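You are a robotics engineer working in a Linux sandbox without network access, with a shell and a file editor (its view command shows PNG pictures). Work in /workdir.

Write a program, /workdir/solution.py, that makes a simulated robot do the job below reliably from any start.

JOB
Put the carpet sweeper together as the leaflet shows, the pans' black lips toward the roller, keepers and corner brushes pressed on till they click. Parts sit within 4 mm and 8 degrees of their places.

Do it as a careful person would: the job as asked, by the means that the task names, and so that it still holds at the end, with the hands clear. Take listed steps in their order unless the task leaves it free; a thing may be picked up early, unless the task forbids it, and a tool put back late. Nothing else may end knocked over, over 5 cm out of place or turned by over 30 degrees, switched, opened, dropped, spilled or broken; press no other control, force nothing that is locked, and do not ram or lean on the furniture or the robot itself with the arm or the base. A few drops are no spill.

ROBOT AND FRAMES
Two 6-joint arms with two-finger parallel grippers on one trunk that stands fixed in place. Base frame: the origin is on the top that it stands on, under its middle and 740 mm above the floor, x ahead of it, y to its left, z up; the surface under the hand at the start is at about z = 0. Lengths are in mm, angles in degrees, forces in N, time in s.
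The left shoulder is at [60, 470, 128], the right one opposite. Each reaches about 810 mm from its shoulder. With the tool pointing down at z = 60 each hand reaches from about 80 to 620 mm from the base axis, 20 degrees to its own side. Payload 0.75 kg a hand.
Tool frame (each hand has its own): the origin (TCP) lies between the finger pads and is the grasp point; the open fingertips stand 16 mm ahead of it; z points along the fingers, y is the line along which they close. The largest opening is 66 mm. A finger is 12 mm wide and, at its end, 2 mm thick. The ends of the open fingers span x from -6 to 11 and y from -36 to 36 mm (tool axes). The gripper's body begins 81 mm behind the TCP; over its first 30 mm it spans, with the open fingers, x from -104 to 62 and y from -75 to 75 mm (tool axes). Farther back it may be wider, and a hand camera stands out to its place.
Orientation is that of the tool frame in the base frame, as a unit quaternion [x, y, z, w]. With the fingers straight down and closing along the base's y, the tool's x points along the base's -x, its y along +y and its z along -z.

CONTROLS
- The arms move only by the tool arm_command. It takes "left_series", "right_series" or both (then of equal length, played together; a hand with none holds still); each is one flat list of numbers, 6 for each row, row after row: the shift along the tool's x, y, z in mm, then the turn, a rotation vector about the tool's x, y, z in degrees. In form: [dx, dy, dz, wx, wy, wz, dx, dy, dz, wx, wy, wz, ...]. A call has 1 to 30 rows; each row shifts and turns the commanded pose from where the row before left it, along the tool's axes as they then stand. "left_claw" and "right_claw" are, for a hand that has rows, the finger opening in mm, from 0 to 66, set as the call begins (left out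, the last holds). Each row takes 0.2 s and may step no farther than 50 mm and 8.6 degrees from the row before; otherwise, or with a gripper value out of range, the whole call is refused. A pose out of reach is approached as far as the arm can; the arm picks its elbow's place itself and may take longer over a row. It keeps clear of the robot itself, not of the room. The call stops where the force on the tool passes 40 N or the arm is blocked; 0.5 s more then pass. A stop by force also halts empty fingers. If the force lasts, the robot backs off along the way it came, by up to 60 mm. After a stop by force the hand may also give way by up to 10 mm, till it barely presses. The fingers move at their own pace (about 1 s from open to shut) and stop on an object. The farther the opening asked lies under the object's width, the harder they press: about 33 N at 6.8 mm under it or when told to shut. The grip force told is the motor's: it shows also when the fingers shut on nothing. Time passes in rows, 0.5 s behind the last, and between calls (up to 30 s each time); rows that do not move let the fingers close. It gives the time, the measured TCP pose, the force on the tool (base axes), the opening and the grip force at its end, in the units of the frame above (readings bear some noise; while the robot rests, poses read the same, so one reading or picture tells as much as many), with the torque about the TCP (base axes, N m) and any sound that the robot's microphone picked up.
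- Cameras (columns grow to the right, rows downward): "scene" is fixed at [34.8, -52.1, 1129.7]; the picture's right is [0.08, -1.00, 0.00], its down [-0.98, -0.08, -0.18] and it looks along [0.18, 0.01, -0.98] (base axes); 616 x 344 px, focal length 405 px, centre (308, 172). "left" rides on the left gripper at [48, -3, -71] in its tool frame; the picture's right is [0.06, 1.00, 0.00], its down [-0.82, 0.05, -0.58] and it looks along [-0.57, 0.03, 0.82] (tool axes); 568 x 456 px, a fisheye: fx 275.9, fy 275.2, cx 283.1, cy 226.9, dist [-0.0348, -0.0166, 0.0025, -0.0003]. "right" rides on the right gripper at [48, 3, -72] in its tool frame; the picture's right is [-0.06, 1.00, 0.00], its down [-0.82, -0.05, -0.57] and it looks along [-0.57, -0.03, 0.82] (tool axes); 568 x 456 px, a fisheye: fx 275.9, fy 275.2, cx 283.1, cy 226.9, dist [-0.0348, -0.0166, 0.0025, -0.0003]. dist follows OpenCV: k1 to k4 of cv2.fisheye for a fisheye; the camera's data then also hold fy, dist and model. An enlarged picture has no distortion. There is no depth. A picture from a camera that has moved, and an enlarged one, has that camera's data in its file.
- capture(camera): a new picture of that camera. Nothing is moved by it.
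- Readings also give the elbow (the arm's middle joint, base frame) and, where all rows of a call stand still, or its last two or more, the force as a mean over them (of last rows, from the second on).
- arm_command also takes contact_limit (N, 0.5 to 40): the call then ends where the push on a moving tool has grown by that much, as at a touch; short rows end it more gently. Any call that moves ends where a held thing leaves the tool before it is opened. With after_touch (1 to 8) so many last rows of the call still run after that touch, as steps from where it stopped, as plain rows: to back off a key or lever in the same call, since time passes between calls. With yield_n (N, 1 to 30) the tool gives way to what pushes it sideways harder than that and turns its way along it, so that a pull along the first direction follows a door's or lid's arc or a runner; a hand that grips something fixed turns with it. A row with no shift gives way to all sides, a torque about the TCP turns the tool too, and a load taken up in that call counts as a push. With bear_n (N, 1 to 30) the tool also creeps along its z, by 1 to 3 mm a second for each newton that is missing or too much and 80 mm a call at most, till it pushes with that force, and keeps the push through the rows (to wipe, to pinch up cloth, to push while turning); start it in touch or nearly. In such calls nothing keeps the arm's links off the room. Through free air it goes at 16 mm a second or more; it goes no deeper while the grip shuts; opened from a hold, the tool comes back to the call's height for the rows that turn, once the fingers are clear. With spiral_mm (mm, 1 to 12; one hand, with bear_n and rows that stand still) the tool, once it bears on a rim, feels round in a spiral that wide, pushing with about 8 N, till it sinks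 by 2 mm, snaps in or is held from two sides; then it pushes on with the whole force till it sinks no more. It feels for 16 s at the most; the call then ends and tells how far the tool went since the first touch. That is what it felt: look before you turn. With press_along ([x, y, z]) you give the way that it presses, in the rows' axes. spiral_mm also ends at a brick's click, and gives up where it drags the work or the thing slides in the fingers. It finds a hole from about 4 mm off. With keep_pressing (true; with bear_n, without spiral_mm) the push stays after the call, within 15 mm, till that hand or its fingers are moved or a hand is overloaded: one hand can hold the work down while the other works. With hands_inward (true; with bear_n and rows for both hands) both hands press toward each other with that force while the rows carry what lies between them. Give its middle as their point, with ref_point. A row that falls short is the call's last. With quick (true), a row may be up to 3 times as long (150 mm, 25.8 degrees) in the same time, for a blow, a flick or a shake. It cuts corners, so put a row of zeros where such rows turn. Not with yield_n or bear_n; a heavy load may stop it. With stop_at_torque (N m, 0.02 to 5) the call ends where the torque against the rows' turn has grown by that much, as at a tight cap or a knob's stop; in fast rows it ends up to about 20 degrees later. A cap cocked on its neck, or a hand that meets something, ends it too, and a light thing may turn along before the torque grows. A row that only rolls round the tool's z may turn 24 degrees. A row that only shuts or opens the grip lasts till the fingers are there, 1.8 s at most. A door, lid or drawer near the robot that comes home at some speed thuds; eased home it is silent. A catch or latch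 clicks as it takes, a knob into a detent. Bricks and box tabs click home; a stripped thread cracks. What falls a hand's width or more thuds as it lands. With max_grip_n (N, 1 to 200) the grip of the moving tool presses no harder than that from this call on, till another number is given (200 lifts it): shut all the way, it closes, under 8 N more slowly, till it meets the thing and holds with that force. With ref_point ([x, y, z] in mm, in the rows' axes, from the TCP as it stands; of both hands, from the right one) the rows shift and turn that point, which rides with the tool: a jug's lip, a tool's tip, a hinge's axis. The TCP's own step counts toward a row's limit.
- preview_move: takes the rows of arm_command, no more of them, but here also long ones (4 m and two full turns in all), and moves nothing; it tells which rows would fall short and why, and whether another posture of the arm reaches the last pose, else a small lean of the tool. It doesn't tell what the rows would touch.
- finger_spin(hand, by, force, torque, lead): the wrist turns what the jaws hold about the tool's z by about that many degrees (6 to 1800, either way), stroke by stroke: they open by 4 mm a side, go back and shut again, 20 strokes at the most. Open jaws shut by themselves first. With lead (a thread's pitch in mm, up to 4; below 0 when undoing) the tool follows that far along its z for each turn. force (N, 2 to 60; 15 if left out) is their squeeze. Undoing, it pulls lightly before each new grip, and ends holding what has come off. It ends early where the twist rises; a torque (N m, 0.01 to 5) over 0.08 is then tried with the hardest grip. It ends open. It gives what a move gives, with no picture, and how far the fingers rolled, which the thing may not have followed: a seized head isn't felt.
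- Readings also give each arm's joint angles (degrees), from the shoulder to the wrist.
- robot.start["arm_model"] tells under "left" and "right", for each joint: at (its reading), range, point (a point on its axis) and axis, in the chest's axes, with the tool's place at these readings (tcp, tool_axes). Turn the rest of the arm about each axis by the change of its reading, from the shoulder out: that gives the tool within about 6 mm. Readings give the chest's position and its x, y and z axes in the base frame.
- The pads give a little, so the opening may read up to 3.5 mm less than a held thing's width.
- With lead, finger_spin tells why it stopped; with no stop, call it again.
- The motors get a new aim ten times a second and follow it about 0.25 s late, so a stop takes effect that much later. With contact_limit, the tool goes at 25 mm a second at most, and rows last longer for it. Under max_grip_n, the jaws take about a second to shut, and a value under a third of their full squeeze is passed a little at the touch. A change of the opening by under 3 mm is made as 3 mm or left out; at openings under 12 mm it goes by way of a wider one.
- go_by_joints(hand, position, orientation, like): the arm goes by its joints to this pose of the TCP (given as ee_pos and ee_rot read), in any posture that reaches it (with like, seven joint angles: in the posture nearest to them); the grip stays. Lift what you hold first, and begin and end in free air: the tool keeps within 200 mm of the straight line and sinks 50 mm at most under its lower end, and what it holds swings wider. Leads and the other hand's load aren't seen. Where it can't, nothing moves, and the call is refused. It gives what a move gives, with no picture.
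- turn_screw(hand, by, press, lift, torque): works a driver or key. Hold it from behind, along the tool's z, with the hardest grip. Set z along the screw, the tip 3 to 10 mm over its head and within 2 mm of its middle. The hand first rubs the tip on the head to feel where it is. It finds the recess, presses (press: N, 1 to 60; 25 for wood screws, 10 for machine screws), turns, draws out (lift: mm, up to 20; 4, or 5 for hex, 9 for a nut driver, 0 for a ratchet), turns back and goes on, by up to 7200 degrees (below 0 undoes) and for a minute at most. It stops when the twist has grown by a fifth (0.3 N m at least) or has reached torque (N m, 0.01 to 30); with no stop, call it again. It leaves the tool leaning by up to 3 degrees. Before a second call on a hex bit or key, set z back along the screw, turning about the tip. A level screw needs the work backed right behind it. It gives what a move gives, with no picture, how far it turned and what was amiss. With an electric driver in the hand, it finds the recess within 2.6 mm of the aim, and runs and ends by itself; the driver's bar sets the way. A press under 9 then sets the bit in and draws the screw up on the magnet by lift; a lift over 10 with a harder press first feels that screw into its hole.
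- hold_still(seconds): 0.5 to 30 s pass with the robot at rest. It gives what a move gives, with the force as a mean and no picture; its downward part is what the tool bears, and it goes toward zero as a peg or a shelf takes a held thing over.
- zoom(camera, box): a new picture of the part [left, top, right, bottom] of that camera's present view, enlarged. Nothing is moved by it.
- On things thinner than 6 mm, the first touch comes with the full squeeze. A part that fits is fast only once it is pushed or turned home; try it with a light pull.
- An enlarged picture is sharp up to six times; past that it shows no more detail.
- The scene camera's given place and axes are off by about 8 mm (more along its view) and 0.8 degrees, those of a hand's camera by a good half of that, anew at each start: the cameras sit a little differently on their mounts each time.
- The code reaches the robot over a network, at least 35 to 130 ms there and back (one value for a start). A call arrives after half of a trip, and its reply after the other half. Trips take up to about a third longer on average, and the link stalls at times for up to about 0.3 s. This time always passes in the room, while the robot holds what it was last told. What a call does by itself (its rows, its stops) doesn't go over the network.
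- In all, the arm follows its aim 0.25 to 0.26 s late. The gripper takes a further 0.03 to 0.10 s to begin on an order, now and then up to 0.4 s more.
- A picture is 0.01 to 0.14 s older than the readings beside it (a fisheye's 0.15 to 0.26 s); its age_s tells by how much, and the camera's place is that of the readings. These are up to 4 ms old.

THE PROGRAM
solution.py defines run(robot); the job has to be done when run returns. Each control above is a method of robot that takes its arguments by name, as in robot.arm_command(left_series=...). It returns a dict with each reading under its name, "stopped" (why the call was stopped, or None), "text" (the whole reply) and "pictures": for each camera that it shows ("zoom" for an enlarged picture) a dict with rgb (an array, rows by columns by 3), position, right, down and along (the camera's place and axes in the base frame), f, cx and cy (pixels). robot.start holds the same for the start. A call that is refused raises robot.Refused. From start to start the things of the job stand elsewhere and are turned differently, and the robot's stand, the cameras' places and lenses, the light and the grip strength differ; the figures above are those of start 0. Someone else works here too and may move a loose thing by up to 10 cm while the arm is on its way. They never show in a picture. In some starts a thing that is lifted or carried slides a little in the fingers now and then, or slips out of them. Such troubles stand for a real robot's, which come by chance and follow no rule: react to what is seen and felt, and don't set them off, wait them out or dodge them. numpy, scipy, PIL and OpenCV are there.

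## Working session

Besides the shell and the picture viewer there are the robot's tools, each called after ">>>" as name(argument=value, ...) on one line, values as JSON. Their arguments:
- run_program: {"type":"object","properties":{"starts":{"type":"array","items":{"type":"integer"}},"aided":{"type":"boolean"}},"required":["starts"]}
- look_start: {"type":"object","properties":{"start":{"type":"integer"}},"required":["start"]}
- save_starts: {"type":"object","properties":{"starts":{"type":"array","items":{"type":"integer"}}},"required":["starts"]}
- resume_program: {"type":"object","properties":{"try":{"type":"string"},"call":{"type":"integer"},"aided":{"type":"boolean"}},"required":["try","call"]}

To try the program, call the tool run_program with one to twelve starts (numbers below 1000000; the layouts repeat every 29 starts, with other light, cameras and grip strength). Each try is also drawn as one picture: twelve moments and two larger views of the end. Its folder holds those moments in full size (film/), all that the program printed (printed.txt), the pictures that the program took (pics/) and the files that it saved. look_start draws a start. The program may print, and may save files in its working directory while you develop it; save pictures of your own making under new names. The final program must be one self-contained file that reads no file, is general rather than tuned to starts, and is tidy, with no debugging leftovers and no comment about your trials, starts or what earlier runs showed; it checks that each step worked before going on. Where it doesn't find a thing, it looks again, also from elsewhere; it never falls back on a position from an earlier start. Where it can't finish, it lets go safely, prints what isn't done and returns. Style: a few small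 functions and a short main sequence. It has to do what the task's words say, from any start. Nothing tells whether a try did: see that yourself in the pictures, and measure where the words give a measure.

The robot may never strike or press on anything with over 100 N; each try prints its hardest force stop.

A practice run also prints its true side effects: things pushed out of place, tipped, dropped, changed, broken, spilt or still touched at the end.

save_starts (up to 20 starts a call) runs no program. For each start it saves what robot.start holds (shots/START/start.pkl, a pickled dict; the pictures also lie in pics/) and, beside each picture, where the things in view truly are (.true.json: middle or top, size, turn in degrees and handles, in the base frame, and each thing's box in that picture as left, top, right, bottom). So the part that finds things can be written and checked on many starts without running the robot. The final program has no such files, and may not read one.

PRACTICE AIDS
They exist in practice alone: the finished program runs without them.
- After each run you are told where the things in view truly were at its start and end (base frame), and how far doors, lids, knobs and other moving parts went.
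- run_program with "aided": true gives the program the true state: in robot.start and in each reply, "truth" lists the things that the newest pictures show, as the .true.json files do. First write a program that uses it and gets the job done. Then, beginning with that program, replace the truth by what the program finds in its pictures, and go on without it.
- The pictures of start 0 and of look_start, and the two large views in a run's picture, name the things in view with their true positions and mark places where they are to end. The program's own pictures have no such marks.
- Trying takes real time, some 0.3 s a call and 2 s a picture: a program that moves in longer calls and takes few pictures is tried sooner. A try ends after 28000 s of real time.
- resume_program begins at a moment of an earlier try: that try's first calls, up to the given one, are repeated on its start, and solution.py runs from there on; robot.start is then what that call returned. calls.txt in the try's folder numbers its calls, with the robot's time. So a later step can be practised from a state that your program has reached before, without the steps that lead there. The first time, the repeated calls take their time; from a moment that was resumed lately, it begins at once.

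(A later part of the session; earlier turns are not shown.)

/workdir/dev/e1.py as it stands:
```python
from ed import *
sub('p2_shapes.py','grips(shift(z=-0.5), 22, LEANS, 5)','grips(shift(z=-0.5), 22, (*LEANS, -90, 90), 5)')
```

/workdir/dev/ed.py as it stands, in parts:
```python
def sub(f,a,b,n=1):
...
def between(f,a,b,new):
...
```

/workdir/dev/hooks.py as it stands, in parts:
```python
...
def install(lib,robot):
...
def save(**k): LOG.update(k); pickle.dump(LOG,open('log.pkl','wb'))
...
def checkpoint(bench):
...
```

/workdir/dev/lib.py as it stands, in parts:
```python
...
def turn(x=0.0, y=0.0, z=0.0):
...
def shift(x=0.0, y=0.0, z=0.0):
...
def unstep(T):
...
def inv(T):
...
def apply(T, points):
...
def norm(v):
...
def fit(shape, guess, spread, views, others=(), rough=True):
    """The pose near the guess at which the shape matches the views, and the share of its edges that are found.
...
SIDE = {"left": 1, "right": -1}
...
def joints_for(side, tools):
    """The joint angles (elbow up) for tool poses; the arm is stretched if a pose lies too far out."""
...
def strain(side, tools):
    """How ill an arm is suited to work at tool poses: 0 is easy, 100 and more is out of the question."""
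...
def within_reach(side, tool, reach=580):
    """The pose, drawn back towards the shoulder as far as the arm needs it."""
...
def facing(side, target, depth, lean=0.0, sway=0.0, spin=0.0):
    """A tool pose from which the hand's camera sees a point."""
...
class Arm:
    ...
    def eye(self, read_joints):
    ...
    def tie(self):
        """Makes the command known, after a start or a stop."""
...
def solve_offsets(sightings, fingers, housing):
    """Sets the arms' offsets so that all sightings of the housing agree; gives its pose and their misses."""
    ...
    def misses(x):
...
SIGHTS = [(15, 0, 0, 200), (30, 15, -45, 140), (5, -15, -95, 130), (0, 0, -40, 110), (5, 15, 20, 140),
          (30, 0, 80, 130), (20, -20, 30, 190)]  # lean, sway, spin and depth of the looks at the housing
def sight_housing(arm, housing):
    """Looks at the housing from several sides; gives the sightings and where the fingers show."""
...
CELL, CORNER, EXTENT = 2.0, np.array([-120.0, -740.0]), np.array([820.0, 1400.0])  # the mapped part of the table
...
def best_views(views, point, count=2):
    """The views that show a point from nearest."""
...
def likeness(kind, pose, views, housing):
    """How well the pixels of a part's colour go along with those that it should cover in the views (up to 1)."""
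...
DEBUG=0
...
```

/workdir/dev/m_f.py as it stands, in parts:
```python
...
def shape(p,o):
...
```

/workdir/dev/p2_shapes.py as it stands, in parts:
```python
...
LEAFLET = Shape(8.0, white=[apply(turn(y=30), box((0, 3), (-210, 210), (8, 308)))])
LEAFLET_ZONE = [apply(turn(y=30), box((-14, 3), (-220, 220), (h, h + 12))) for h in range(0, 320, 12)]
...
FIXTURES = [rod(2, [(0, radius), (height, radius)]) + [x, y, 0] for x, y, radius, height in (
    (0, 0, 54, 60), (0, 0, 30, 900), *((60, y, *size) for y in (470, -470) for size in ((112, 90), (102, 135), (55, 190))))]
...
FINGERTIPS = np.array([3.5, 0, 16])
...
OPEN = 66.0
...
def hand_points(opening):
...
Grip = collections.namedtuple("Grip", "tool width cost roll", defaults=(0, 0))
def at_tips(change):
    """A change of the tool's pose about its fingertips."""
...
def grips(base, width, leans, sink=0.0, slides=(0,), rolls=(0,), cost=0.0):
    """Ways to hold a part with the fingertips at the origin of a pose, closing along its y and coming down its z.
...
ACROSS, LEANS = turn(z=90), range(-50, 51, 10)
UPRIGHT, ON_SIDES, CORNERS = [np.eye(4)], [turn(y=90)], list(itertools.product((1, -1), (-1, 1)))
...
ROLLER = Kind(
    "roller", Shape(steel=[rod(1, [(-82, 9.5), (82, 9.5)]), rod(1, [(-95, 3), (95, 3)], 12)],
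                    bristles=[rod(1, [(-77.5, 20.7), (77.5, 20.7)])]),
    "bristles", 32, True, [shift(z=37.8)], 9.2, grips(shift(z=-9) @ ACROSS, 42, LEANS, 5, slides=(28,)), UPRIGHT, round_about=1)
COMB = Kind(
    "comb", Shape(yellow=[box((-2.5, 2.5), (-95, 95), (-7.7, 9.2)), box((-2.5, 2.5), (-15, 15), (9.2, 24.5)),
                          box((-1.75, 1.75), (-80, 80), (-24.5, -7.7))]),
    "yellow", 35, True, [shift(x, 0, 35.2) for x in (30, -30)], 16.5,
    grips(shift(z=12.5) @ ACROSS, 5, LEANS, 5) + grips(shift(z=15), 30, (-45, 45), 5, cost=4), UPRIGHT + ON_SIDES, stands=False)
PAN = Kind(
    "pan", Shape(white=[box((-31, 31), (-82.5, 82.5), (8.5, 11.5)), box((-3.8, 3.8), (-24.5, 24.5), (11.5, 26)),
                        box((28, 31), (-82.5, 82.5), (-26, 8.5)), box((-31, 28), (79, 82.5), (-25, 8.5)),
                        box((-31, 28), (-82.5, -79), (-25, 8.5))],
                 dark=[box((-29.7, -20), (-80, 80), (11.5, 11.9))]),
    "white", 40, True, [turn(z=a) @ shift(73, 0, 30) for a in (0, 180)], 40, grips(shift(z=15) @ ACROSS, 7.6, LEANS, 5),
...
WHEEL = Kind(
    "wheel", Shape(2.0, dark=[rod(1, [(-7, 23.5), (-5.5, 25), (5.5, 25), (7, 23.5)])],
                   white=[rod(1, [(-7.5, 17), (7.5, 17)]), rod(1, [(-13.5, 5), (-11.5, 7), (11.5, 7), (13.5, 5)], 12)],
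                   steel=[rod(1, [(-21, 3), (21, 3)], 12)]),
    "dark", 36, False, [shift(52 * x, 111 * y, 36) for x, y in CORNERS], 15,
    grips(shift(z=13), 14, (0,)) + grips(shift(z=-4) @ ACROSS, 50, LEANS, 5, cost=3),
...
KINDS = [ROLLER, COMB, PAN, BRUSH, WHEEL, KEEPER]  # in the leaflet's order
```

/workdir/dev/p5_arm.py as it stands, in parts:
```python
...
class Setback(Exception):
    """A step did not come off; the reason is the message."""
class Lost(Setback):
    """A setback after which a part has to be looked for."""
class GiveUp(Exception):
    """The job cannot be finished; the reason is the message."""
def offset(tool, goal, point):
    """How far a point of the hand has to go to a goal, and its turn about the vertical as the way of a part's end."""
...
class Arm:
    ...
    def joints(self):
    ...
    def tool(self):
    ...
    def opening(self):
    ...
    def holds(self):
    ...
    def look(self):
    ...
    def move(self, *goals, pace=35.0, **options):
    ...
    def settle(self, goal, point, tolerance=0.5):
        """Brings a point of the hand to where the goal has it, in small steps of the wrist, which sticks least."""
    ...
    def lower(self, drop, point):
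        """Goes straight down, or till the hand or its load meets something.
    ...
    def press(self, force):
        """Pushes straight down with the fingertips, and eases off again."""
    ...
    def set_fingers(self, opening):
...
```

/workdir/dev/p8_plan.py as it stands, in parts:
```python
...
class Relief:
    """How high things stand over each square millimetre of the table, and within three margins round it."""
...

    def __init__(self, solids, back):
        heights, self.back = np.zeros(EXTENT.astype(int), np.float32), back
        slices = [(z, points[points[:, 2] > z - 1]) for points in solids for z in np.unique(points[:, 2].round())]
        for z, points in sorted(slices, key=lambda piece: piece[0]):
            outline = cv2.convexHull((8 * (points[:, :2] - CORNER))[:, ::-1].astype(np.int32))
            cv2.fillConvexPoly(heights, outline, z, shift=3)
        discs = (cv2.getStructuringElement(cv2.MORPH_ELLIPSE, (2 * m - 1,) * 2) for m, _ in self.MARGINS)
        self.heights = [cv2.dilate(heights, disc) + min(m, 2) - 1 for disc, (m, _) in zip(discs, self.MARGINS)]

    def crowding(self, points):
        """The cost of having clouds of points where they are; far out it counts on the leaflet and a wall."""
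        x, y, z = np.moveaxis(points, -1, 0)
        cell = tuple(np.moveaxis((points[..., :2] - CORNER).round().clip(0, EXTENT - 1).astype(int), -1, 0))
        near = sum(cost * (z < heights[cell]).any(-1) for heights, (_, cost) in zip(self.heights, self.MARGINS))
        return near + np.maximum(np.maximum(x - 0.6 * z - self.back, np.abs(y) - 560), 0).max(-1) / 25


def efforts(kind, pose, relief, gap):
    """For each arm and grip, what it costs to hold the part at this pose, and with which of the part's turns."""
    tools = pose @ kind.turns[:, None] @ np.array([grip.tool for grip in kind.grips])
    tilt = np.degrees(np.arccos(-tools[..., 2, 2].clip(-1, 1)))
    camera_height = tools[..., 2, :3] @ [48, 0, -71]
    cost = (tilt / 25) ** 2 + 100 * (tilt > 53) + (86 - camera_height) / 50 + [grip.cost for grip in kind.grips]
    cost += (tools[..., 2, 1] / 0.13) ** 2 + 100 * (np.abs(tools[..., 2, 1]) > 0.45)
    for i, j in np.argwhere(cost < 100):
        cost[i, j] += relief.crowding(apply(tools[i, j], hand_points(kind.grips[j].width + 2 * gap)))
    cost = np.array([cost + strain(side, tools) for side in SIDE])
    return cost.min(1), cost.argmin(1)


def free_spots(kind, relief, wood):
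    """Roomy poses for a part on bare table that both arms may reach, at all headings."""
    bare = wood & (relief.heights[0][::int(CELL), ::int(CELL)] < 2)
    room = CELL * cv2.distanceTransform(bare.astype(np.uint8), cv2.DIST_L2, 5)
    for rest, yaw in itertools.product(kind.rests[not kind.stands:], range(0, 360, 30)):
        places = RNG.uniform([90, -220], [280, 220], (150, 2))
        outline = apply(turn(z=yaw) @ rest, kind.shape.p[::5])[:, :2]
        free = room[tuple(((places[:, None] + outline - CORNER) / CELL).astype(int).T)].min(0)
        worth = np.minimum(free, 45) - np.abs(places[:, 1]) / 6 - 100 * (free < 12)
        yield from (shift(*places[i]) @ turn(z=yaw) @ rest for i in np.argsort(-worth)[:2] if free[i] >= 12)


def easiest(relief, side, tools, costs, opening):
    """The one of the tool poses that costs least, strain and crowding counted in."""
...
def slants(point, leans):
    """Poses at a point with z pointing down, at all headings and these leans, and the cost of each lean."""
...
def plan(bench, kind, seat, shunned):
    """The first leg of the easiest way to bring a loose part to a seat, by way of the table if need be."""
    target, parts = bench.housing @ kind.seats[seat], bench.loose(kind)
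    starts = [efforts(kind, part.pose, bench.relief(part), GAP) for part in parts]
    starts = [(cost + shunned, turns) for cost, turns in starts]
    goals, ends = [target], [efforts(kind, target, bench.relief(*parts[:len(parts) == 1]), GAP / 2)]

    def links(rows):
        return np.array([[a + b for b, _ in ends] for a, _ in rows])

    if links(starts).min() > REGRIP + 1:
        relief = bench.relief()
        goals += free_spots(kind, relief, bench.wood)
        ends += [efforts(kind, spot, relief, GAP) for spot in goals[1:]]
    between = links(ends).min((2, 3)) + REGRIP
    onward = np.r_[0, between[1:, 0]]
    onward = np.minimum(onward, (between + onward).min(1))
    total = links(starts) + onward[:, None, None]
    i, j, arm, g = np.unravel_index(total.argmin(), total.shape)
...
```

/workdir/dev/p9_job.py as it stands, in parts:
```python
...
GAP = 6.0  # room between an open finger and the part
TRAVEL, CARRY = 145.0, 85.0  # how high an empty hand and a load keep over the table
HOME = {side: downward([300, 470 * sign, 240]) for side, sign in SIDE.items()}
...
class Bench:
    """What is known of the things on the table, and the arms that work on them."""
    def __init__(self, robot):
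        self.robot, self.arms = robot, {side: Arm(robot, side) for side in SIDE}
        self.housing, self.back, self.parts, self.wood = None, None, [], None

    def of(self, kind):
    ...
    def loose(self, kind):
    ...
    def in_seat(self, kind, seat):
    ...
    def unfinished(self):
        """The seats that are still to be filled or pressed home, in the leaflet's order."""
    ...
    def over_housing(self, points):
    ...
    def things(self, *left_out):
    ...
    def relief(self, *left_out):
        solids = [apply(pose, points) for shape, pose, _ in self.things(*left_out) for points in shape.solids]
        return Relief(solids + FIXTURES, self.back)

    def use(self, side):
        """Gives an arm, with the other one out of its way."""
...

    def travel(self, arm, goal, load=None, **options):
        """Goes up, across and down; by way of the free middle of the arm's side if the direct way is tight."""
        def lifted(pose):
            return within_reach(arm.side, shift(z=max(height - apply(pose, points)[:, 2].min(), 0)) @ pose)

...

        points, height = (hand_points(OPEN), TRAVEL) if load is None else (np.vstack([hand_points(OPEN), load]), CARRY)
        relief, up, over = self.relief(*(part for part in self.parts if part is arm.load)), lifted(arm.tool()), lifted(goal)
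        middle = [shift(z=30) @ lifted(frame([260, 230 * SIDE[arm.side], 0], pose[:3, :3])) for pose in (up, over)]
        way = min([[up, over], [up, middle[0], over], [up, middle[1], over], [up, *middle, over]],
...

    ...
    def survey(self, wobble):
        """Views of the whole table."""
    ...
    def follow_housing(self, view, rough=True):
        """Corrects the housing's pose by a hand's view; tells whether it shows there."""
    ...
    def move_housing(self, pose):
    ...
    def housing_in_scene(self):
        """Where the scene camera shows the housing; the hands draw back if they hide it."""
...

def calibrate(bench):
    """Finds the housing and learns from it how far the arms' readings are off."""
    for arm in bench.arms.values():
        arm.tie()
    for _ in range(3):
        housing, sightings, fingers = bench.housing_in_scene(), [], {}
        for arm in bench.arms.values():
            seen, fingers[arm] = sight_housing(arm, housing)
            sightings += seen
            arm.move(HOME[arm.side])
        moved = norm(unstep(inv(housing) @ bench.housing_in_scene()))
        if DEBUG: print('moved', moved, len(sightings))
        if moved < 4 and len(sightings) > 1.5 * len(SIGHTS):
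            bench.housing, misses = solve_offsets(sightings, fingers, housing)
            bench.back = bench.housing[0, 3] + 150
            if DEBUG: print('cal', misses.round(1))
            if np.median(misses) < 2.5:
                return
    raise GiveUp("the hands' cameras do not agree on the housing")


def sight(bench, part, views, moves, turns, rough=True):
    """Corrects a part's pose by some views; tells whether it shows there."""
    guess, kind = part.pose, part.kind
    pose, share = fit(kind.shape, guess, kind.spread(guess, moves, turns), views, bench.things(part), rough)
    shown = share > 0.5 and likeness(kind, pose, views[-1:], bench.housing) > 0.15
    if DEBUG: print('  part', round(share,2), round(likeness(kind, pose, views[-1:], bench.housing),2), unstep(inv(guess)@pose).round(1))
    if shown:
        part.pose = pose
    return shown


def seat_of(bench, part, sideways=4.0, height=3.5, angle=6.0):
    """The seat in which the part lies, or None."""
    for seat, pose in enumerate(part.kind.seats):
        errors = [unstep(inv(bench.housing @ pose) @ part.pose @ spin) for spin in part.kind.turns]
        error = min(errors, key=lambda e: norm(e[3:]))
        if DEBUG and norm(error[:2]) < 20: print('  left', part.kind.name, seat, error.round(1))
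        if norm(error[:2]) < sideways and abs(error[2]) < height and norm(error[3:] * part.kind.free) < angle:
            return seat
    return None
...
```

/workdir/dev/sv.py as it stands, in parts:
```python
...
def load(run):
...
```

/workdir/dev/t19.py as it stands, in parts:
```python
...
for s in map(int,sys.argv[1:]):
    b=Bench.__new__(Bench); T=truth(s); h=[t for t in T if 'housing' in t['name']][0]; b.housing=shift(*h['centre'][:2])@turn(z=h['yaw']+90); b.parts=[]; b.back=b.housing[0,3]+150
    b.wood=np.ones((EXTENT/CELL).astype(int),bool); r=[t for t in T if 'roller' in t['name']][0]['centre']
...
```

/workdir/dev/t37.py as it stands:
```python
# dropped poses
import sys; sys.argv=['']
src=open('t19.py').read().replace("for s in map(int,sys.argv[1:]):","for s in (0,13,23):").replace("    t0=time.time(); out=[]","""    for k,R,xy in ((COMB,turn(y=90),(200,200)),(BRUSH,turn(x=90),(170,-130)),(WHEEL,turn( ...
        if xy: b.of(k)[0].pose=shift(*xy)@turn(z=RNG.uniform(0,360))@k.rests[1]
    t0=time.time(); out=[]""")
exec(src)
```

```bash
cd /workdir/dev && export OMP_NUM_THREADS=1 OPENBLAS_NUM_THREADS=1 && python3 - <<'E'
from ed import *
sub('p2_shapes.py','''grips(shift(z=12.5) @ ACROSS, 5, LEANS, 5) + grips(shift(z=15), 30, (-45, 45), 5, cost=4), UPRIGHT + ON_SIDES, stands=False)''',
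'''grips(shift(z=12.5) @ ACROSS, 5, LEANS, 5) + grips(shift(z=12.5), 30, (-52, -45, 45, 52), 5, slides=(-2, 2), cost=4),
    UPRIGHT + ON_SIDES, stands=False)''')
sub('p8_plan.py','def __init__(self, solids, back):\n        heights, self.back = np.zeros(EXTENT.astype(int), np.float32), back','def __init__(self, solids, wall):\n        heights, self.wall = np.zeros(EXTENT.astype(int), np.float32), wall')
sub('p8_plan.py','far out it counts on the leaflet and a wall.','far out it counts on walls.')
sub('p8_plan.py','np.maximum(x - 0.6 * z - self.back, np.abs(y) - 560)','np.maximum(x - self.wall, np.abs(y) - 560)')
between('p8_plan.py','def efforts','def free_spots','''def efforts(kind, holds, pose, relief, gap):
    """For each arm and grip, what it costs to hold the part at this pose, and with which of the part's turns."""
    tools = pose @ kind.turns[:, None] @ np.array([grip.tool for grip in holds])
    tilt = np.degrees(np.arccos(-tools[..., 2, 2].clip(-1, 1)))
    camera_height = tools[..., 2, :3] @ [48, 0, -71]
    cost = (tilt / 25) ** 2 + 100 * (tilt > 53) + (86 - camera_height) / 50 + [grip.cost for grip in holds]
    cost += (tools[..., 2, 1] / 0.13) ** 2 + 100 * (np.abs(tools[..., 2, 1]) > 0.45)
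    for i, j in np.argwhere(cost < 100):
        cost[i, j] += relief.crowding(apply(tools[i, j], hand_points(round(holds[j].width + 2 * gap))))
    cost = np.array([cost + strain(side, tools) for side in SIDE])
    return cost.min(1), cost.argmin(1)


''')
between('p8_plan.py','    target, parts = bench.housing','    def links','''    parts = [part for part in bench.loose(kind) if bench.over_housing(part.pose[:3, 3])] or bench.loose(kind)
    starts = [efforts(kind, kind.grips, part.pose, bench.relief(part), GAP) for part in parts]
    starts = [(cost + shunned, turns) for cost, turns in starts]
    goals = [bench.housing @ kind.seats[seat]]
    ends = [efforts(kind, kind.grips, goals[0], bench.relief(*parts), GAP / 2)]

''')
sub('p8_plan.py','efforts(kind, spot, relief, GAP) for spot in goals[1:]','efforts(kind, kind.grips, spot, relief, GAP) for spot in goals[1:]')
open('p8_plan.py','a').write('''

def resting_place(bench, arm, origin):
    """Where to leave the held part: on bare table if the grip allows it, else where it came from."""
    kind, relief, places = arm.load.kind, bench.relief(arm.load), [(20, origin)]
    for spot in free_spots(kind, relief, bench.wood):
        costs, turns = efforts(kind, [Grip(inv(arm.held), arm.opening())], spot, relief, GAP)
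        mine = list(SIDE).index(arm.side), 0
        places.append((costs[mine], spot @ kind.turns[turns[mine]]))
    return min(places, key=lambda place: place[0])[1]
''')

f='p9_job.py'
sub(f,'self.housing, self.back, self.parts, self.wood = None, None, [], None','self.housing, self.leaflet, self.parts, self.wood = None, None, [], None')
sub(f,'''        return Relief(solids + FIXTURES, self.back)''','''        solids += [apply(self.leaflet, strip) for strip in LEAFLET_ZONE]
        return Relief(solids + FIXTURES, self.leaflet[0, 3] + 200)''')
sub(f,'''    def travel(self''','''    def nearer_arm(self, part):
        return self.use("left" if part.pose[1, 3] > 0 else "right")

    def travel(self''')
between(f,'def calibrate(bench)',None,'''def calibrate(bench):
    """Finds the housing and learns from it how far the arms' readings are off."""
    for arm in bench.arms.values():
        arm.tie()
    for _ in range(3):
        with contextlib.suppress(Setback):
            housing, sightings, fingers = bench.housing_in_scene(), [], {}
            for arm in bench.arms.values():
                seen, fingers[arm] = sight_housing(arm, housing)
                sightings += seen
                arm.move(HOME[arm.side])
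            moved = norm(unstep(inv(housing) @ bench.housing_in_scene()))
            if DEBUG: print('moved', moved, len(sightings))
            if moved < 4 and len(sightings) > 1.5 * len(SIGHTS):
                bench.housing, misses = solve_offsets(sightings, fingers, housing)
                bench.leaflet = shift(*bench.housing[:2, 3] + [200, 0])
                if DEBUG: print('cal', misses.round(1))
                if np.median(misses) < 2.5:
                    return
    raise GiveUp("the hands' cameras do not agree on the housing")


# How far a part may be from where it is thought to be: shifts and turns.
ROUGHLY, NEARLY, CLOSELY = ((5, 5, 3), (0.7, 0.7, 3)), ((2, 2, 2.5), (0.5, 0.5, 1)), ((1.5, 1.5, 1.5), (0.4, 0.4, 0.7))
SEATED, ASKEW = ((2, 2, 3), (2, 2, 2)), ((5, 5, 6), (7, 7, 7))
GRIPPED, SLID = ((1, 0.3, 1), (0.7, 1, 0.4)), ((6, 0.3, 6), (2, 12, 2))  # these two in the tool's axes


def sight(bench, part, views, doubt, wider=ASKEW, axes=np.eye(4)):
    """Corrects a part's pose by some views, searching wider if it matches poorly; tells whether it shows there."""
    kind, guess, best = part.kind, part.pose, 0.0
    for moves, turns in (doubt, wider):
        spread = kind.spread(inv(axes) @ guess, moves, turns)
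        pose, share = fit(kind.shape, guess, spread, views, bench.things(part), rough=moves[0] > 2)
        if DEBUG: print('  part', round(share,2), round(likeness(kind, pose, views, bench.housing),2), unstep(inv(guess)@pose).round(1))
        if share > max(0.5, best + 0.1) and likeness(kind, pose, views, bench.housing) > 0.15:
            part.pose, best = pose, share
        if best > 0.65:
            break
    return best > 0


def seat_of(bench, part, sideways, height, angle):
    """The seat in which the part lies, with neither end standing higher than this, or None."""
    for seat, pose in enumerate(part.kind.seats):
        errors = [unstep(inv(bench.housing @ pose) @ part.pose @ spin) for spin in part.kind.turns]
        error = min(errors, key=lambda e: norm(e[3:]))
        rise = error[2] + 1.5 * part.kind.long * abs(error[3])
        if DEBUG and norm(error[:2]) < 20: print('  left', part.kind.name, seat, error.round(1))
        if norm(error[:2]) < sideways and -7 < rise < height and norm(error[3:] * part.kind.free) < angle:
            return seat
    return None


def plain_seat(bench, part, views):
    """The seat in which the views show the part beyond doubt, or None."""
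    return seat_of(bench, part, 3, 4, 4) if sight(bench, part, views, SEATED) else None


def housing_views(bench, arm, point):
    """Views of a point of the housing from either side, each placed by the housing as it shows there."""
    point = apply(inv(bench.housing), point)
    for _ in range(2):
        views = []
        for sway in (-20, 20):
            bench.travel(arm, facing(arm.side, apply(bench.housing, point), 140, 10, sway), opening=OPEN)
            if bench.follow_housing(view := arm.look()):
                views.append(view.moved(inv(bench.housing)))
        if len(views) == 2:
            return [view.moved(bench.housing) for view in views]
        bench.move_housing(bench.housing_in_scene())
    raise Setback("the housing does not show where it was")


def inspect(bench, arm, part):
    """Measures from two sides how a part lies in the housing; it is forgotten if it does not show there."""
    views = housing_views(bench, arm, part.pose[:3, 3])
    if sight(bench, part, views, SEATED):
        part.seat = seat_of(bench, part, 4, 6, 6)
    elif part.seat is None or likeness(part.kind, part.pose, views, bench.housing) < 0.2:
        bench.parts.remove(part)


def inspect_all(bench, kinds):
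    """Makes sure that the fitted parts of these kinds are still in their seats."""
    views = housing_views(bench, bench.use("left"), apply(bench.housing, [0, 0, 40]))
    fitted = [part for part in bench.parts if part.kind in kinds and part.seat is not None]
    for part in [part for part in fitted if plain_seat(bench, part, views) != part.seat]:
        inspect(bench, bench.nearer_arm(part), part)


def look_around(bench, wobble):
    """Finds the leaflet and the loose parts afresh."""
    views = bench.survey(wobble)
    bench.parts = [part for part in bench.parts if part.seat is not None]
    if not any(bench.follow_housing(view) for view in best_views(views, bench.housing[:3, 3])):
        bench.move_housing(bench.housing_in_scene())
    pose, share = fit(LEAFLET, bench.leaflet, [30, 30, 0.5, 0.2, 0.2, 1.5],
                      best_views(views, bench.leaflet[:3, 3], 4), bench.things())
    if DEBUG: print('leaflet', round(share,2), pose[:3,3].round())
    if share > 0.5:
        bench.leaflet = pose
    for kind in KINDS:
        if len(bench.of(kind)) < len(kind.seats):
            spot(bench, kind, views)
    for part in [part for part in bench.parts if part.seat is None and bench.over_housing(part.pose[:3, 3])]:
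        inspect(bench, bench.nearer_arm(part), part)


# ---------------------------------------------------------------- the work

def pick(bench, arm, part, grip):
    """Goes to the part by sight, takes it and lifts it."""
    name = part.kind.name
    bench.travel(arm, within_reach(arm.side, part.pose @ grip.tool @ shift(15, 0, -100)), opening=OPEN)
    if not sight(bench, part, [arm.look()], ROUGHLY):
        raise Lost(f"the {name} is not where it was")
    arm.move(part.pose @ grip.tool @ shift(z=-50), opening=grip.width + 2 * GAP)
    if not sight(bench, part, [arm.look()], NEARLY):
        raise Lost(f"the {name} has been moved")
    arm.move(part.pose @ grip.tool, pace=10, rest=True, contact_limit=22)
    if not sight(bench, part, [arm.look()], CLOSELY):
        raise Lost(f"the {name} is not between the fingers")
    arm.settle(part.pose @ grip.tool, FINGERTIPS, 0.7)
    held = at_tips(turn(x=grip.roll)) @ inv(arm.tool()) @ part.pose
    arm.set_fingers(0)
    if DEBUG: print('  grip', arm.opening(), arm.reading[arm.side+'_grasp_force'], unstep(inv(held@grip.tool)).round(1))
    if not 0.9 * grip.width - 3 < arm.opening() < grip.width + 2.5:
        raise Lost(f"the fingers missed the {name}")
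    arm.load, arm.held, arm.heard = part, shift(y=-apply(held @ grip.tool, FINGERTIPS)[1]) @ held, ""
    arm.move(shift(z=45) @ arm.tool(), pace=10)


def check_hold(bench, arm):
    """Looks how the held part lies in the fingers now; gives the view."""
    if not arm.holds():
        raise Lost(f"the {arm.load.kind.name} slipped out of the fingers")
    view = arm.look()
    arm.load.pose = view.tool @ arm.held
    if DEBUG: print('  held', arm.opening())
    sight(bench, arm.load, [view], GRIPPED, SLID, view.tool)
    arm.held = inv(view.tool) @ arm.load.pose
    return view


def let_go(arm):
    """Opens a little, so that the fingers do not wedge, and draws back to where the camera shows the part."""
    arm.load = None
    arm.set_fingers(np.clip(arm.opening() + GAP + 1, 12, OPEN))
    arm.move(within_reach(arm.side, arm.tool() @ shift(z=-30), 595), pace=10)
    arm.move(within_reach(arm.side, arm.tool() @ shift(10, 0, -55)), opening=OPEN)


def carry(bench, arm, pose):
    bench.travel(arm, within_reach(arm.side, pose @ inv(arm.held)))


def put_down(bench, arm, goal):
    """Sets the held part down by touch, to be taken anew."""
    part = arm.load
    carry(bench, arm, shift(z=35) @ goal)
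    check_hold(bench, arm)
    arm.move(shift(z=5) @ goal @ inv(arm.held), pace=8, rest=True)
    arm.lower((arm.tool() @ arm.held - goal)[2, 3] + 3, arm.held[:3, 3])
    part.pose = arm.tool() @ arm.held
    if DEBUG: print('  down', unstep(inv(goal)@part.pose).round(1), arm.reading[arm.side+'_force'])
    let_go(arm)
    if not sight(bench, part, [arm.look()], ROUGHLY):
        raise Lost(f"the {part.kind.name} did not stay where it was put")


FEELERS = [(0, 0), (0, 0), (1.2, 0), (-1.2, 0), (0, 1.5), (0, -1.5)]  # the aim's offsets, try by try


def insert(bench, arm, seat):
    """Lowers the held part into its seat; where it stays on the rim, lifts it and aims anew."""
    part, kind = arm.load, arm.load.kind

    def above(height, feeler=(0, 0)):
        return bench.housing @ shift(*feeler, height) @ seat

    def height():
        return (arm.tool() @ arm.held - above(0))[2, 3]

    near = False
    for feeler in FEELERS:
        if not near:
            carry(bench, arm, above(60))
            near = bench.follow_housing(check_hold(bench, arm))
        if near:
            arm.move(above(kind.depth + 4) @ inv(arm.held), pace=10, rest=True)
            near = bench.follow_housing(check_hold(bench, arm), rough=False)
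        if not near:
            bench.move_housing(bench.housing_in_scene())
            continue
        arm.settle(above(kind.depth + 3, feeler) @ inv(arm.held), arm.held[:3, 3])
        if DEBUG: print('  hover', unstep(inv(above(0))@arm.tool()@arm.held).round(1))
        if height() > kind.depth + 8:
            break
        arm.lower(height() + 2, arm.held[:3, 3])
        if DEBUG: print('  down', unstep(inv(above(0))@arm.tool()@arm.held).round(1), arm.reading[arm.side+'_force'])
        bench.follow_housing(check_hold(bench, arm), rough=False)
        if DEBUG: print('  seat', unstep(inv(above(0))@part.pose).round(1))
        if height() < min(kind.depth - 5, 6) or "snap" in arm.heard:
            return
    raise Setback(f"the {kind.name} does not go into its place")


def check_seat(bench, arm, part):
    """Sees whether the part that has just been let go lies in a seat."""
    if bench.follow_housing(view := arm.look()):
        part.seat = plain_seat(bench, part, [view])
    if part.seat is None:
        inspect(bench, arm, part)
    if part not in bench.parts:
        raise Lost(f"the {part.kind.name} is not in its place")
    if part.seat is None:
        raise Setback(f"the {part.kind.name} does not lie well in its place")


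def press_home(bench, arm, part):
    """Presses on the part with the shut fingers, harder each time, till it clicks."""
    tools, leans = slants(apply(part.pose, part.kind.stud), range(-30, 31, 5))
    tools = np.array([tool @ shift(*-FINGERTIPS) @ shift(x=lean / 6) for tool, lean in zip(tools, leans)])
    roll = np.abs(joints_for(arm.side, tools)[:, 5] - arm.joints()[5])
    touch = easiest(bench.relief(part), arm.side, tools, (leans / 20) ** 2 + roll / 200, 0)
    above = within_reach(arm.side, shift(z=45) @ touch)
    for force in (18, 24, 30):
        arm.move(above, shift(z=7) @ touch, pace=15, opening=0, rest=True)
        arm.settle(shift(z=5) @ touch, FINGERTIPS, 0.8)
        arm.lower(7.9, FINGERTIPS)
        if DEBUG: print('  tips', offset(touch, arm.tool(), FINGERTIPS).round(1), arm.reading[arm.side+'_force'], touch[:3,2].round(2))
        try:
            arm.press(force)
        finally:
            part.clicked = "snap" in arm.heard
        arm.move(above, pace=15)
        if part.clicked:
            return
    raise Setback(f"the {part.kind.name} does not click")


def bring(bench, leg, seat):
    """Carries out one leg of a part's way to its seat; a part that cannot get on is set aside."""
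    part, arm, goal = leg.part, bench.use(leg.side), inv(bench.housing) @ leg.goal
    pick(bench, arm, part, leg.grip)
    origin = part.pose
    try:
        if not leg.final:
            return put_down(bench, arm, leg.goal)
        insert(bench, arm, goal)
    except Setback as why:
        if DEBUG: print('  setback', why)
        if not arm.holds():
            raise Lost(str(why))
        put_down(bench, arm, resting_place(bench, arm, origin))
        raise
    if part.kind.stud and "snap" in arm.heard:
        part.seat, part.clicked = seat, True
    let_go(arm)
    if not part.clicked:
        check_seat(bench, arm, part)
    if part.kind.stud:
        press_home(bench, arm, part)


def draw_back(bench):
    """Takes the hands away from whatever they were doing; a load is first lowered onto what is below it."""
    for arm in bench.arms.values():
        with contextlib.suppress(Setback):
            if arm.load and arm.holds():
                arm.lower(arm.tool()[2, 3], FINGERTIPS)
            if arm.asked < OPEN:
                let_go(arm)


def fill_seat(bench, kind, seat):
    """Fits a part into a seat; after a setback it tries another grip, and looks about if the part is lost."""
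    shunned, searches = np.zeros((len(SIDE), len(kind.grips))), 0
    for _ in range(20):
        if (kind, seat) not in bench.unfinished():
            return
        if DEBUG: print(kind.name, seat, bench.robot.n); checkpoint(bench)
        leg = None
        try:
            if part := bench.in_seat(kind, seat):
                inspect(bench, arm := bench.nearer_arm(part), part)
                if bench.in_seat(kind, seat):
                    arm.heard = ""
                    press_home(bench, arm, part)
            elif bench.loose(kind):
                leg = plan(bench, kind, seat, shunned)
                bring(bench, leg, seat)
            elif searches < 6:
                searches += 1
                look_around(bench, 25 * min(searches - 1, 2))
            else:
                raise GiveUp(f"a {kind.name} was not found")
        except Setback as why:
            print(f"{kind.name}: {why}; trying again")
            draw_back(bench)
            if leg:
                shunned[leg.choice] += 2
            if isinstance(why, Lost) or not leg:
                bench.parts = [part for part in bench.parts if part.kind is not kind or part.seat is not None]
    raise GiveUp(f"a {kind.name} would not go into its place")


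def assemble(bench, kinds, unsecured):
    """Fills the seats of these kinds in order, then makes sure that no unsecured part has come out meanwhile."""
    for _ in range(3):
        for kind, seat in bench.unfinished():
            if kind in kinds:
                fill_seat(bench, kind, seat)
        if DEBUG: print('inspect', bench.robot.n); checkpoint(bench)
        with contextlib.suppress(Setback):
            inspect_all(bench, unsecured)
            if not any(kind in kinds for kind, _ in bench.unfinished()):
                return
    raise GiveUp("the parts do not stay in their places")


def run(robot):
    bench = Bench(robot)
    try:
        calibrate(bench)
        assemble(bench, KINDS[:-1], unsecured=[ROLLER, COMB, PAN, WHEEL])
        assemble(bench, KINDS, unsecured=[PAN])
    except (GiveUp, robot.Refused) as why:
        print(f"Stopped: {why}")
    with contextlib.suppress(Setback, robot.Refused):
        draw_back(bench)
        if bench.housing is not None:
            bench.use(None)
    left = [f"{kind.name} {seat + 1}" for kind, seat in bench.unfinished()]
    print("Not done: " + ", ".join(left) if left else "The sweeper is put together.")
''')
between(f,'    def travel(self','        def lifted','''    def travel(self, arm, goal, **options):
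        """Goes up, across and down; by way of the free middle of the arm's side if the direct way is tight."""
''')
sub(f,'''        points, height = (hand_points(OPEN), TRAVEL) if load is None else (np.vstack([hand_points(OPEN), load]), CARRY)
        relief, up, over = self.relief(*(part for part in self.parts if part is arm.load)), lifted(arm.tool()), lifted(goal)
''','''        points, height = hand_points(OPEN), TRAVEL
        if arm.load:
            points, height = np.vstack([points, apply(arm.held, arm.load.kind.shape.p[::10])]), CARRY
        relief, up, over = self.relief(arm.load), lifted(arm.tool()), lifted(goal)
''')
for t in ('t19.py',):
    sub(t,'b.back=b.housing[0,3]+150','b.leaflet=shift(*min([t for t in T if "wheel" in t["name"]],key=lambda t:-t["centre"][1])["centre"][:2]+np.array([222,209]))')
E
./build.sh && cat > ../solution.py <<'E'
import sys; sys.path.insert(0,'/workdir/dev')
import hooks,lib,traceback
lib.DEBUG=1; lib.checkpoint=hooks.checkpoint
def run(robot):
    hooks.drive(lib,robot)
E
cat >> hooks.py <<'E'
def drive(lib,robot,job=None):
    import traceback
    robot=install(lib,robot); sys.stdout=open('out.txt','w',1); benches=[]; init=lib.Bench.__init__
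    def binit(b,r): init(b,r); benches.append(b)
    lib.Bench.__init__=binit
    try:
        if job: job(robot,benches)
        else: lib.run(robot)
    except Exception: traceback.print_exc(file=sys.stdout)
    bench=benches[0]; save(H=bench.housing,arms={h:(a.offsets,a.mount,a.camera) for h,a in bench.arms.items()}); sys.stdout=sys.__stdout__
    print(''.join(l[:110].rstrip()+'\n' for l in open('out.txt') if 'again' in l or l.startswith(('Stopped','Not done','The sw','Trace')) or 'Error' in l)[-900:],robot.n,'calls')
E
(python3 t19.py 0 1 2 3 4 5 6 7 8 9 10 11 12 13 14 > /tmp/a.txt & python3 t19.py 15 16 17 18 19 20 21 22 23 24 25 26 27 28 > /tmp/b.txt; wait); cat /tmp/a.txt /tmp/b.txt; python3 t37.py
```

```text
0 | ro L10 | co L20 L10 | pa R20 R10 | co R10 R0>L10 R10 R30 | wh R0 R0>L0 R0 R0>L0 | ke L0 L10>R0 6
1 | ro L0 | co L10 L10 | pa R20 R10 | co R10 L30 R0 R30 | wh R0 R0>L0 R0 R0>L0 | ke L10 R0 4
2 | ro L0 | co L10 L10 | pa R20 R0 | co R10 R0>L10 R10 R20 | wh R0 R0>L0 R0 R0>L0 | ke L0 L10>R0 6
3 | ro L0 | co L10 L10 | pa R20 R10 | co R10 R0>L10 R10 R20 | wh R0 R0>L0 R0 R0>L0 | ke L10 L18*>R45* 6
4 | ro L0 | co L10 L10 | pa R20 R10 | co R10 R0>L10 R10 R30 | wh R0 R0>L0 R0 R0>L0 | ke L0 L10>R0 6
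5 | ro L0 | co L20 L10 | pa R20 R10 | co R10 L30 R0 R20 | wh R0 R0>L0 R0 R0>L0 | ke L0 L0>R0 5
6 | ro L0 | co L0 L0 | pa R20 R10 | co R0 L10 R0 R30 | wh R0 R0>L0 R0 R0>L0 | ke L10 L10 4
7 | ro L0 | co L10 L10 | pa R20 R0 | co R10 L10 R10 L20 | wh R0/15 R0>L0 R0 R0>L0 | ke L0 L20 5
8 | ro L0 | co L20 L10 | pa R20 R10 | co R10 L10 R0 R20 | wh R0 R0>L0 R0 R0>L0 | ke L0 L0>R0 5
9 | ro L0 | co L20 L10 | pa R20 R10 | co R10 L10 R10 R20 | wh R0 R0>L0 R0 R0>L0 | ke L0 L10>R0 5
10 | ro L0 | co L0 L0 | pa R20 R10 | co R0 R0>L0 R10 R30 | wh R0 R0>L0 R0 R0>L0 | ke L0 L30 6
11 | ro L20 | co L30 L30 | pa R0 R0 | co R0 R20 R10 R10 | wh R0 R0/15 R0 R0 | ke L20 L0>R0 3
12 | ro L0 | co L10 L10 | pa R20 R10 | co R10 L20 R0 R30 | wh R0 R0>L0 R0 R0>L0 | ke L0 L10>R0 4
13 | ro L0>R0 | co L40 L30 | pa R10 R0 | co R0 R20 R0 R10 | wh R0 R0/30 R0 R0/15 | ke R10 R20 4
14 | ro L0 | co L10 L10 | pa R30 R10 | co R10 R0>L0 R0 R30 | wh R0/15 R0>L0 R0 R0>L0 | ke L0 L10>R10 5
15 | ro L20 | co L30 L20 | pa R10 R0 | co R0 R20 R10 R10 | wh R0 R0/30 R0 R0/15 | ke L10 L0>R0 3
16 | ro L0 | co L20 L10 | pa R20 R10 | co R10 R0>L10 R10 R30 | wh R0 R0>L0 R0 R0>L0 | ke L0 L20>R0 6
17 | ro L10 | co L20 L20 | pa R0 R0 | co R0 R20 R20 R20 | wh R0 R0/15 R15/0 R15 | ke L10 L0>R0 2
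18 | ro L0 | co L10 L10 | pa R20 R0 | co R0 L10 R0 R20 | wh R0 R0>L0 R0 R0>L0 | ke L0 L0>R0 4
19 | ro L0 | co L10 L0 | pa R20 R10 | co R10 L10 R0 R30 | wh R0 R0>L0 R0 R0>L0 | ke L0 L30 4
20 | ro L10 | co L20 L10 | pa R20 R10 | co R10 L30 R0 R20 | wh R0 R0>L0 R0 R0/30 | ke L0 L0>R0 4
21 | ro L0 | co L10 L10 | pa R20 R0 | co R10 L10 R0 R20 | wh R0 R0>L0 R0 R0>L0 | ke L0 L10>R0 5
22 | ro L0 | co L10 L10 | pa R20 R0 | co R10 R10>L10 R10 R20 | wh R0 R0>L0 R0 R0/30 | ke L0 L10>R0 5
23 | ro L0 | co L10 L0 | pa R30 R20 | co R10 L10 R0 R40 | wh R0/15 R0>L0 R0 R0>L0 | ke L0 L20 5
24 | ro L20 | co L30 L30 | pa R0 R0 | co R10 R20 R10 R20 | wh R0 R0/15 R0 R15 | ke L10 L0>R0 5
25 | ro L0 | co L0 L0 | pa R20 R10 | co R10 L10 R0 R30 | wh R0 R0>L0 R0 R0>L0 | ke L0 L20 4
26 | ro L0 | co L10 L0 | pa R20 R0 | co R10 R0>L0 R10 R30 | wh R0 R0>L15/0 R0 R0>L15/0 | ke L0 R10 6
27 | ro L20 | co L30 L30 | pa R0 R0 | co R0 R20 R10 R10 | wh R0 R0/15 R0 R0/15 | ke L20 L0>R0 3
28 | ro L0 | co L10 L0 | pa R30 R20 | co R10 L20 R0 R30 | wh R0/15 R0>L0 R0 R0>L0 | ke L0 L45* 6
0 | ro L10 | co L20 L38/52* | pa R20 R10 | co R10 R10>L10 R30 R0>R40/50 | wh R0 R0>L0 R0 R36/20*>L0 | ke L0 L10>R0 8
13 | ro L0>R0 | co L40 L38*>R38/52* | pa R10 R0 | co R0 R20 R10 R0>R40/50 | wh R0 R0/30 R0 R36/20*>L0/15 | ke R10 R20 8
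23 | ro L0 | co L10 L38/52* | pa R30 R20 | co R10 L10 R20 L40/50 | wh R0/15 R0>L0 R0 R26/30*>L0 | ke L0 L20 5
```

>>> run_program(starts=[17], aided=true)

```text
start 17: the program ran to its end; ended at 1265 s after 705 calls; force stops 0; side effects: none; picture: runs/026_start17/film.png
truly, at the start (base frame, mm): carpet sweeper housing middle [283.0, -75.0, 24.0], turned -91.0 degrees; brush roller middle [414.0, 228.0, 29.0], turned -89.0 degrees; sweeper comb middle [350.0, 227.0, 31.0], turned -89.0 degrees; dust pan middle [425.0, -360.0, 30.0], turned -90.0 degrees; sweeper wheel middle [259.0, -264.0, 31.0], turned -90.0 degrees; sweeper wheel middle [259.0, -328.0, 31.0], turned -90.0 degrees; sweeper comb middle [305.0, 226.0, 31.0], turned -89.0 degrees; dust pan middle [338.0, -360.0, 30.0], turned -90.0 degrees; sweeper wheel middle [259.0, -392.0, 31.0], turned -90.0 degrees; sweeper wheel middle [259.0, -456.0, 31.0], turned -90.0 degrees; axle keeper middle [250.0, 225.0, 18.0], turned 1.0 degrees; corner brush middle [411.0, -246.0, 16.0], turned 145.0 degrees; corner brush middle [550.0, -310.0, 12.0], turned -87.0 degrees; axle keeper middle [166.0, 209.0, 16.0], turned 0.0 degrees; corner brush middle [122.0, -217.0, 12.0], turned 20.0 degrees; corner brush middle [227.0, -531.0, 12.0], turned -119.0 degrees
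truly, at the end (base frame, mm): carpet sweeper housing middle [283.0, -75.0, 24.0], turned -91.0 degrees; brush roller middle [282.0, -73.0, 38.0], turned 89.0 degrees; sweeper comb middle [313.0, -75.0, 35.0], turned -91.0 degrees; dust pan middle [211.0, -75.0, 31.0], turned 89.0 degrees; sweeper wheel middle [336.0, 35.0, 36.0], turned 90.0 degrees; sweeper wheel middle [334.0, -186.0, 36.0], turned 89.0 degrees; sweeper comb middle [253.0, -76.0, 35.0], turned -91.0 degrees; dust pan middle [356.0, -76.0, 31.0], turned -91.0 degrees; sweeper wheel middle [232.0, 36.0, 36.0], turned 89.0 degrees; sweeper wheel middle [230.0, -185.0, 36.0], turned 89.0 degrees; axle keeper middle [284.0, 15.0, 48.0], turned -91.0 degrees; corner brush middle [377.0, 34.0, 50.0], turned -19.0 degrees; corner brush middle [189.0, -185.0, 50.0], turned -30.0 degrees; axle keeper middle [282.0, -165.0, 48.0], turned 89.0 degrees; corner brush middle [374.0, -188.0, 50.0], turned -24.0 degrees; corner brush middle [192.0, 37.0, 50.0], turned 135.0 degrees
roller: the roller does not lie well in its place; trying again
corner brush: the corner brush does not go into its place; trying again
corner brush: the corner brush does not lie well in its place; trying again
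corner brush: the corner brush does not lie well in its place; trying again
The sweeper is put together.
 705 calls
```

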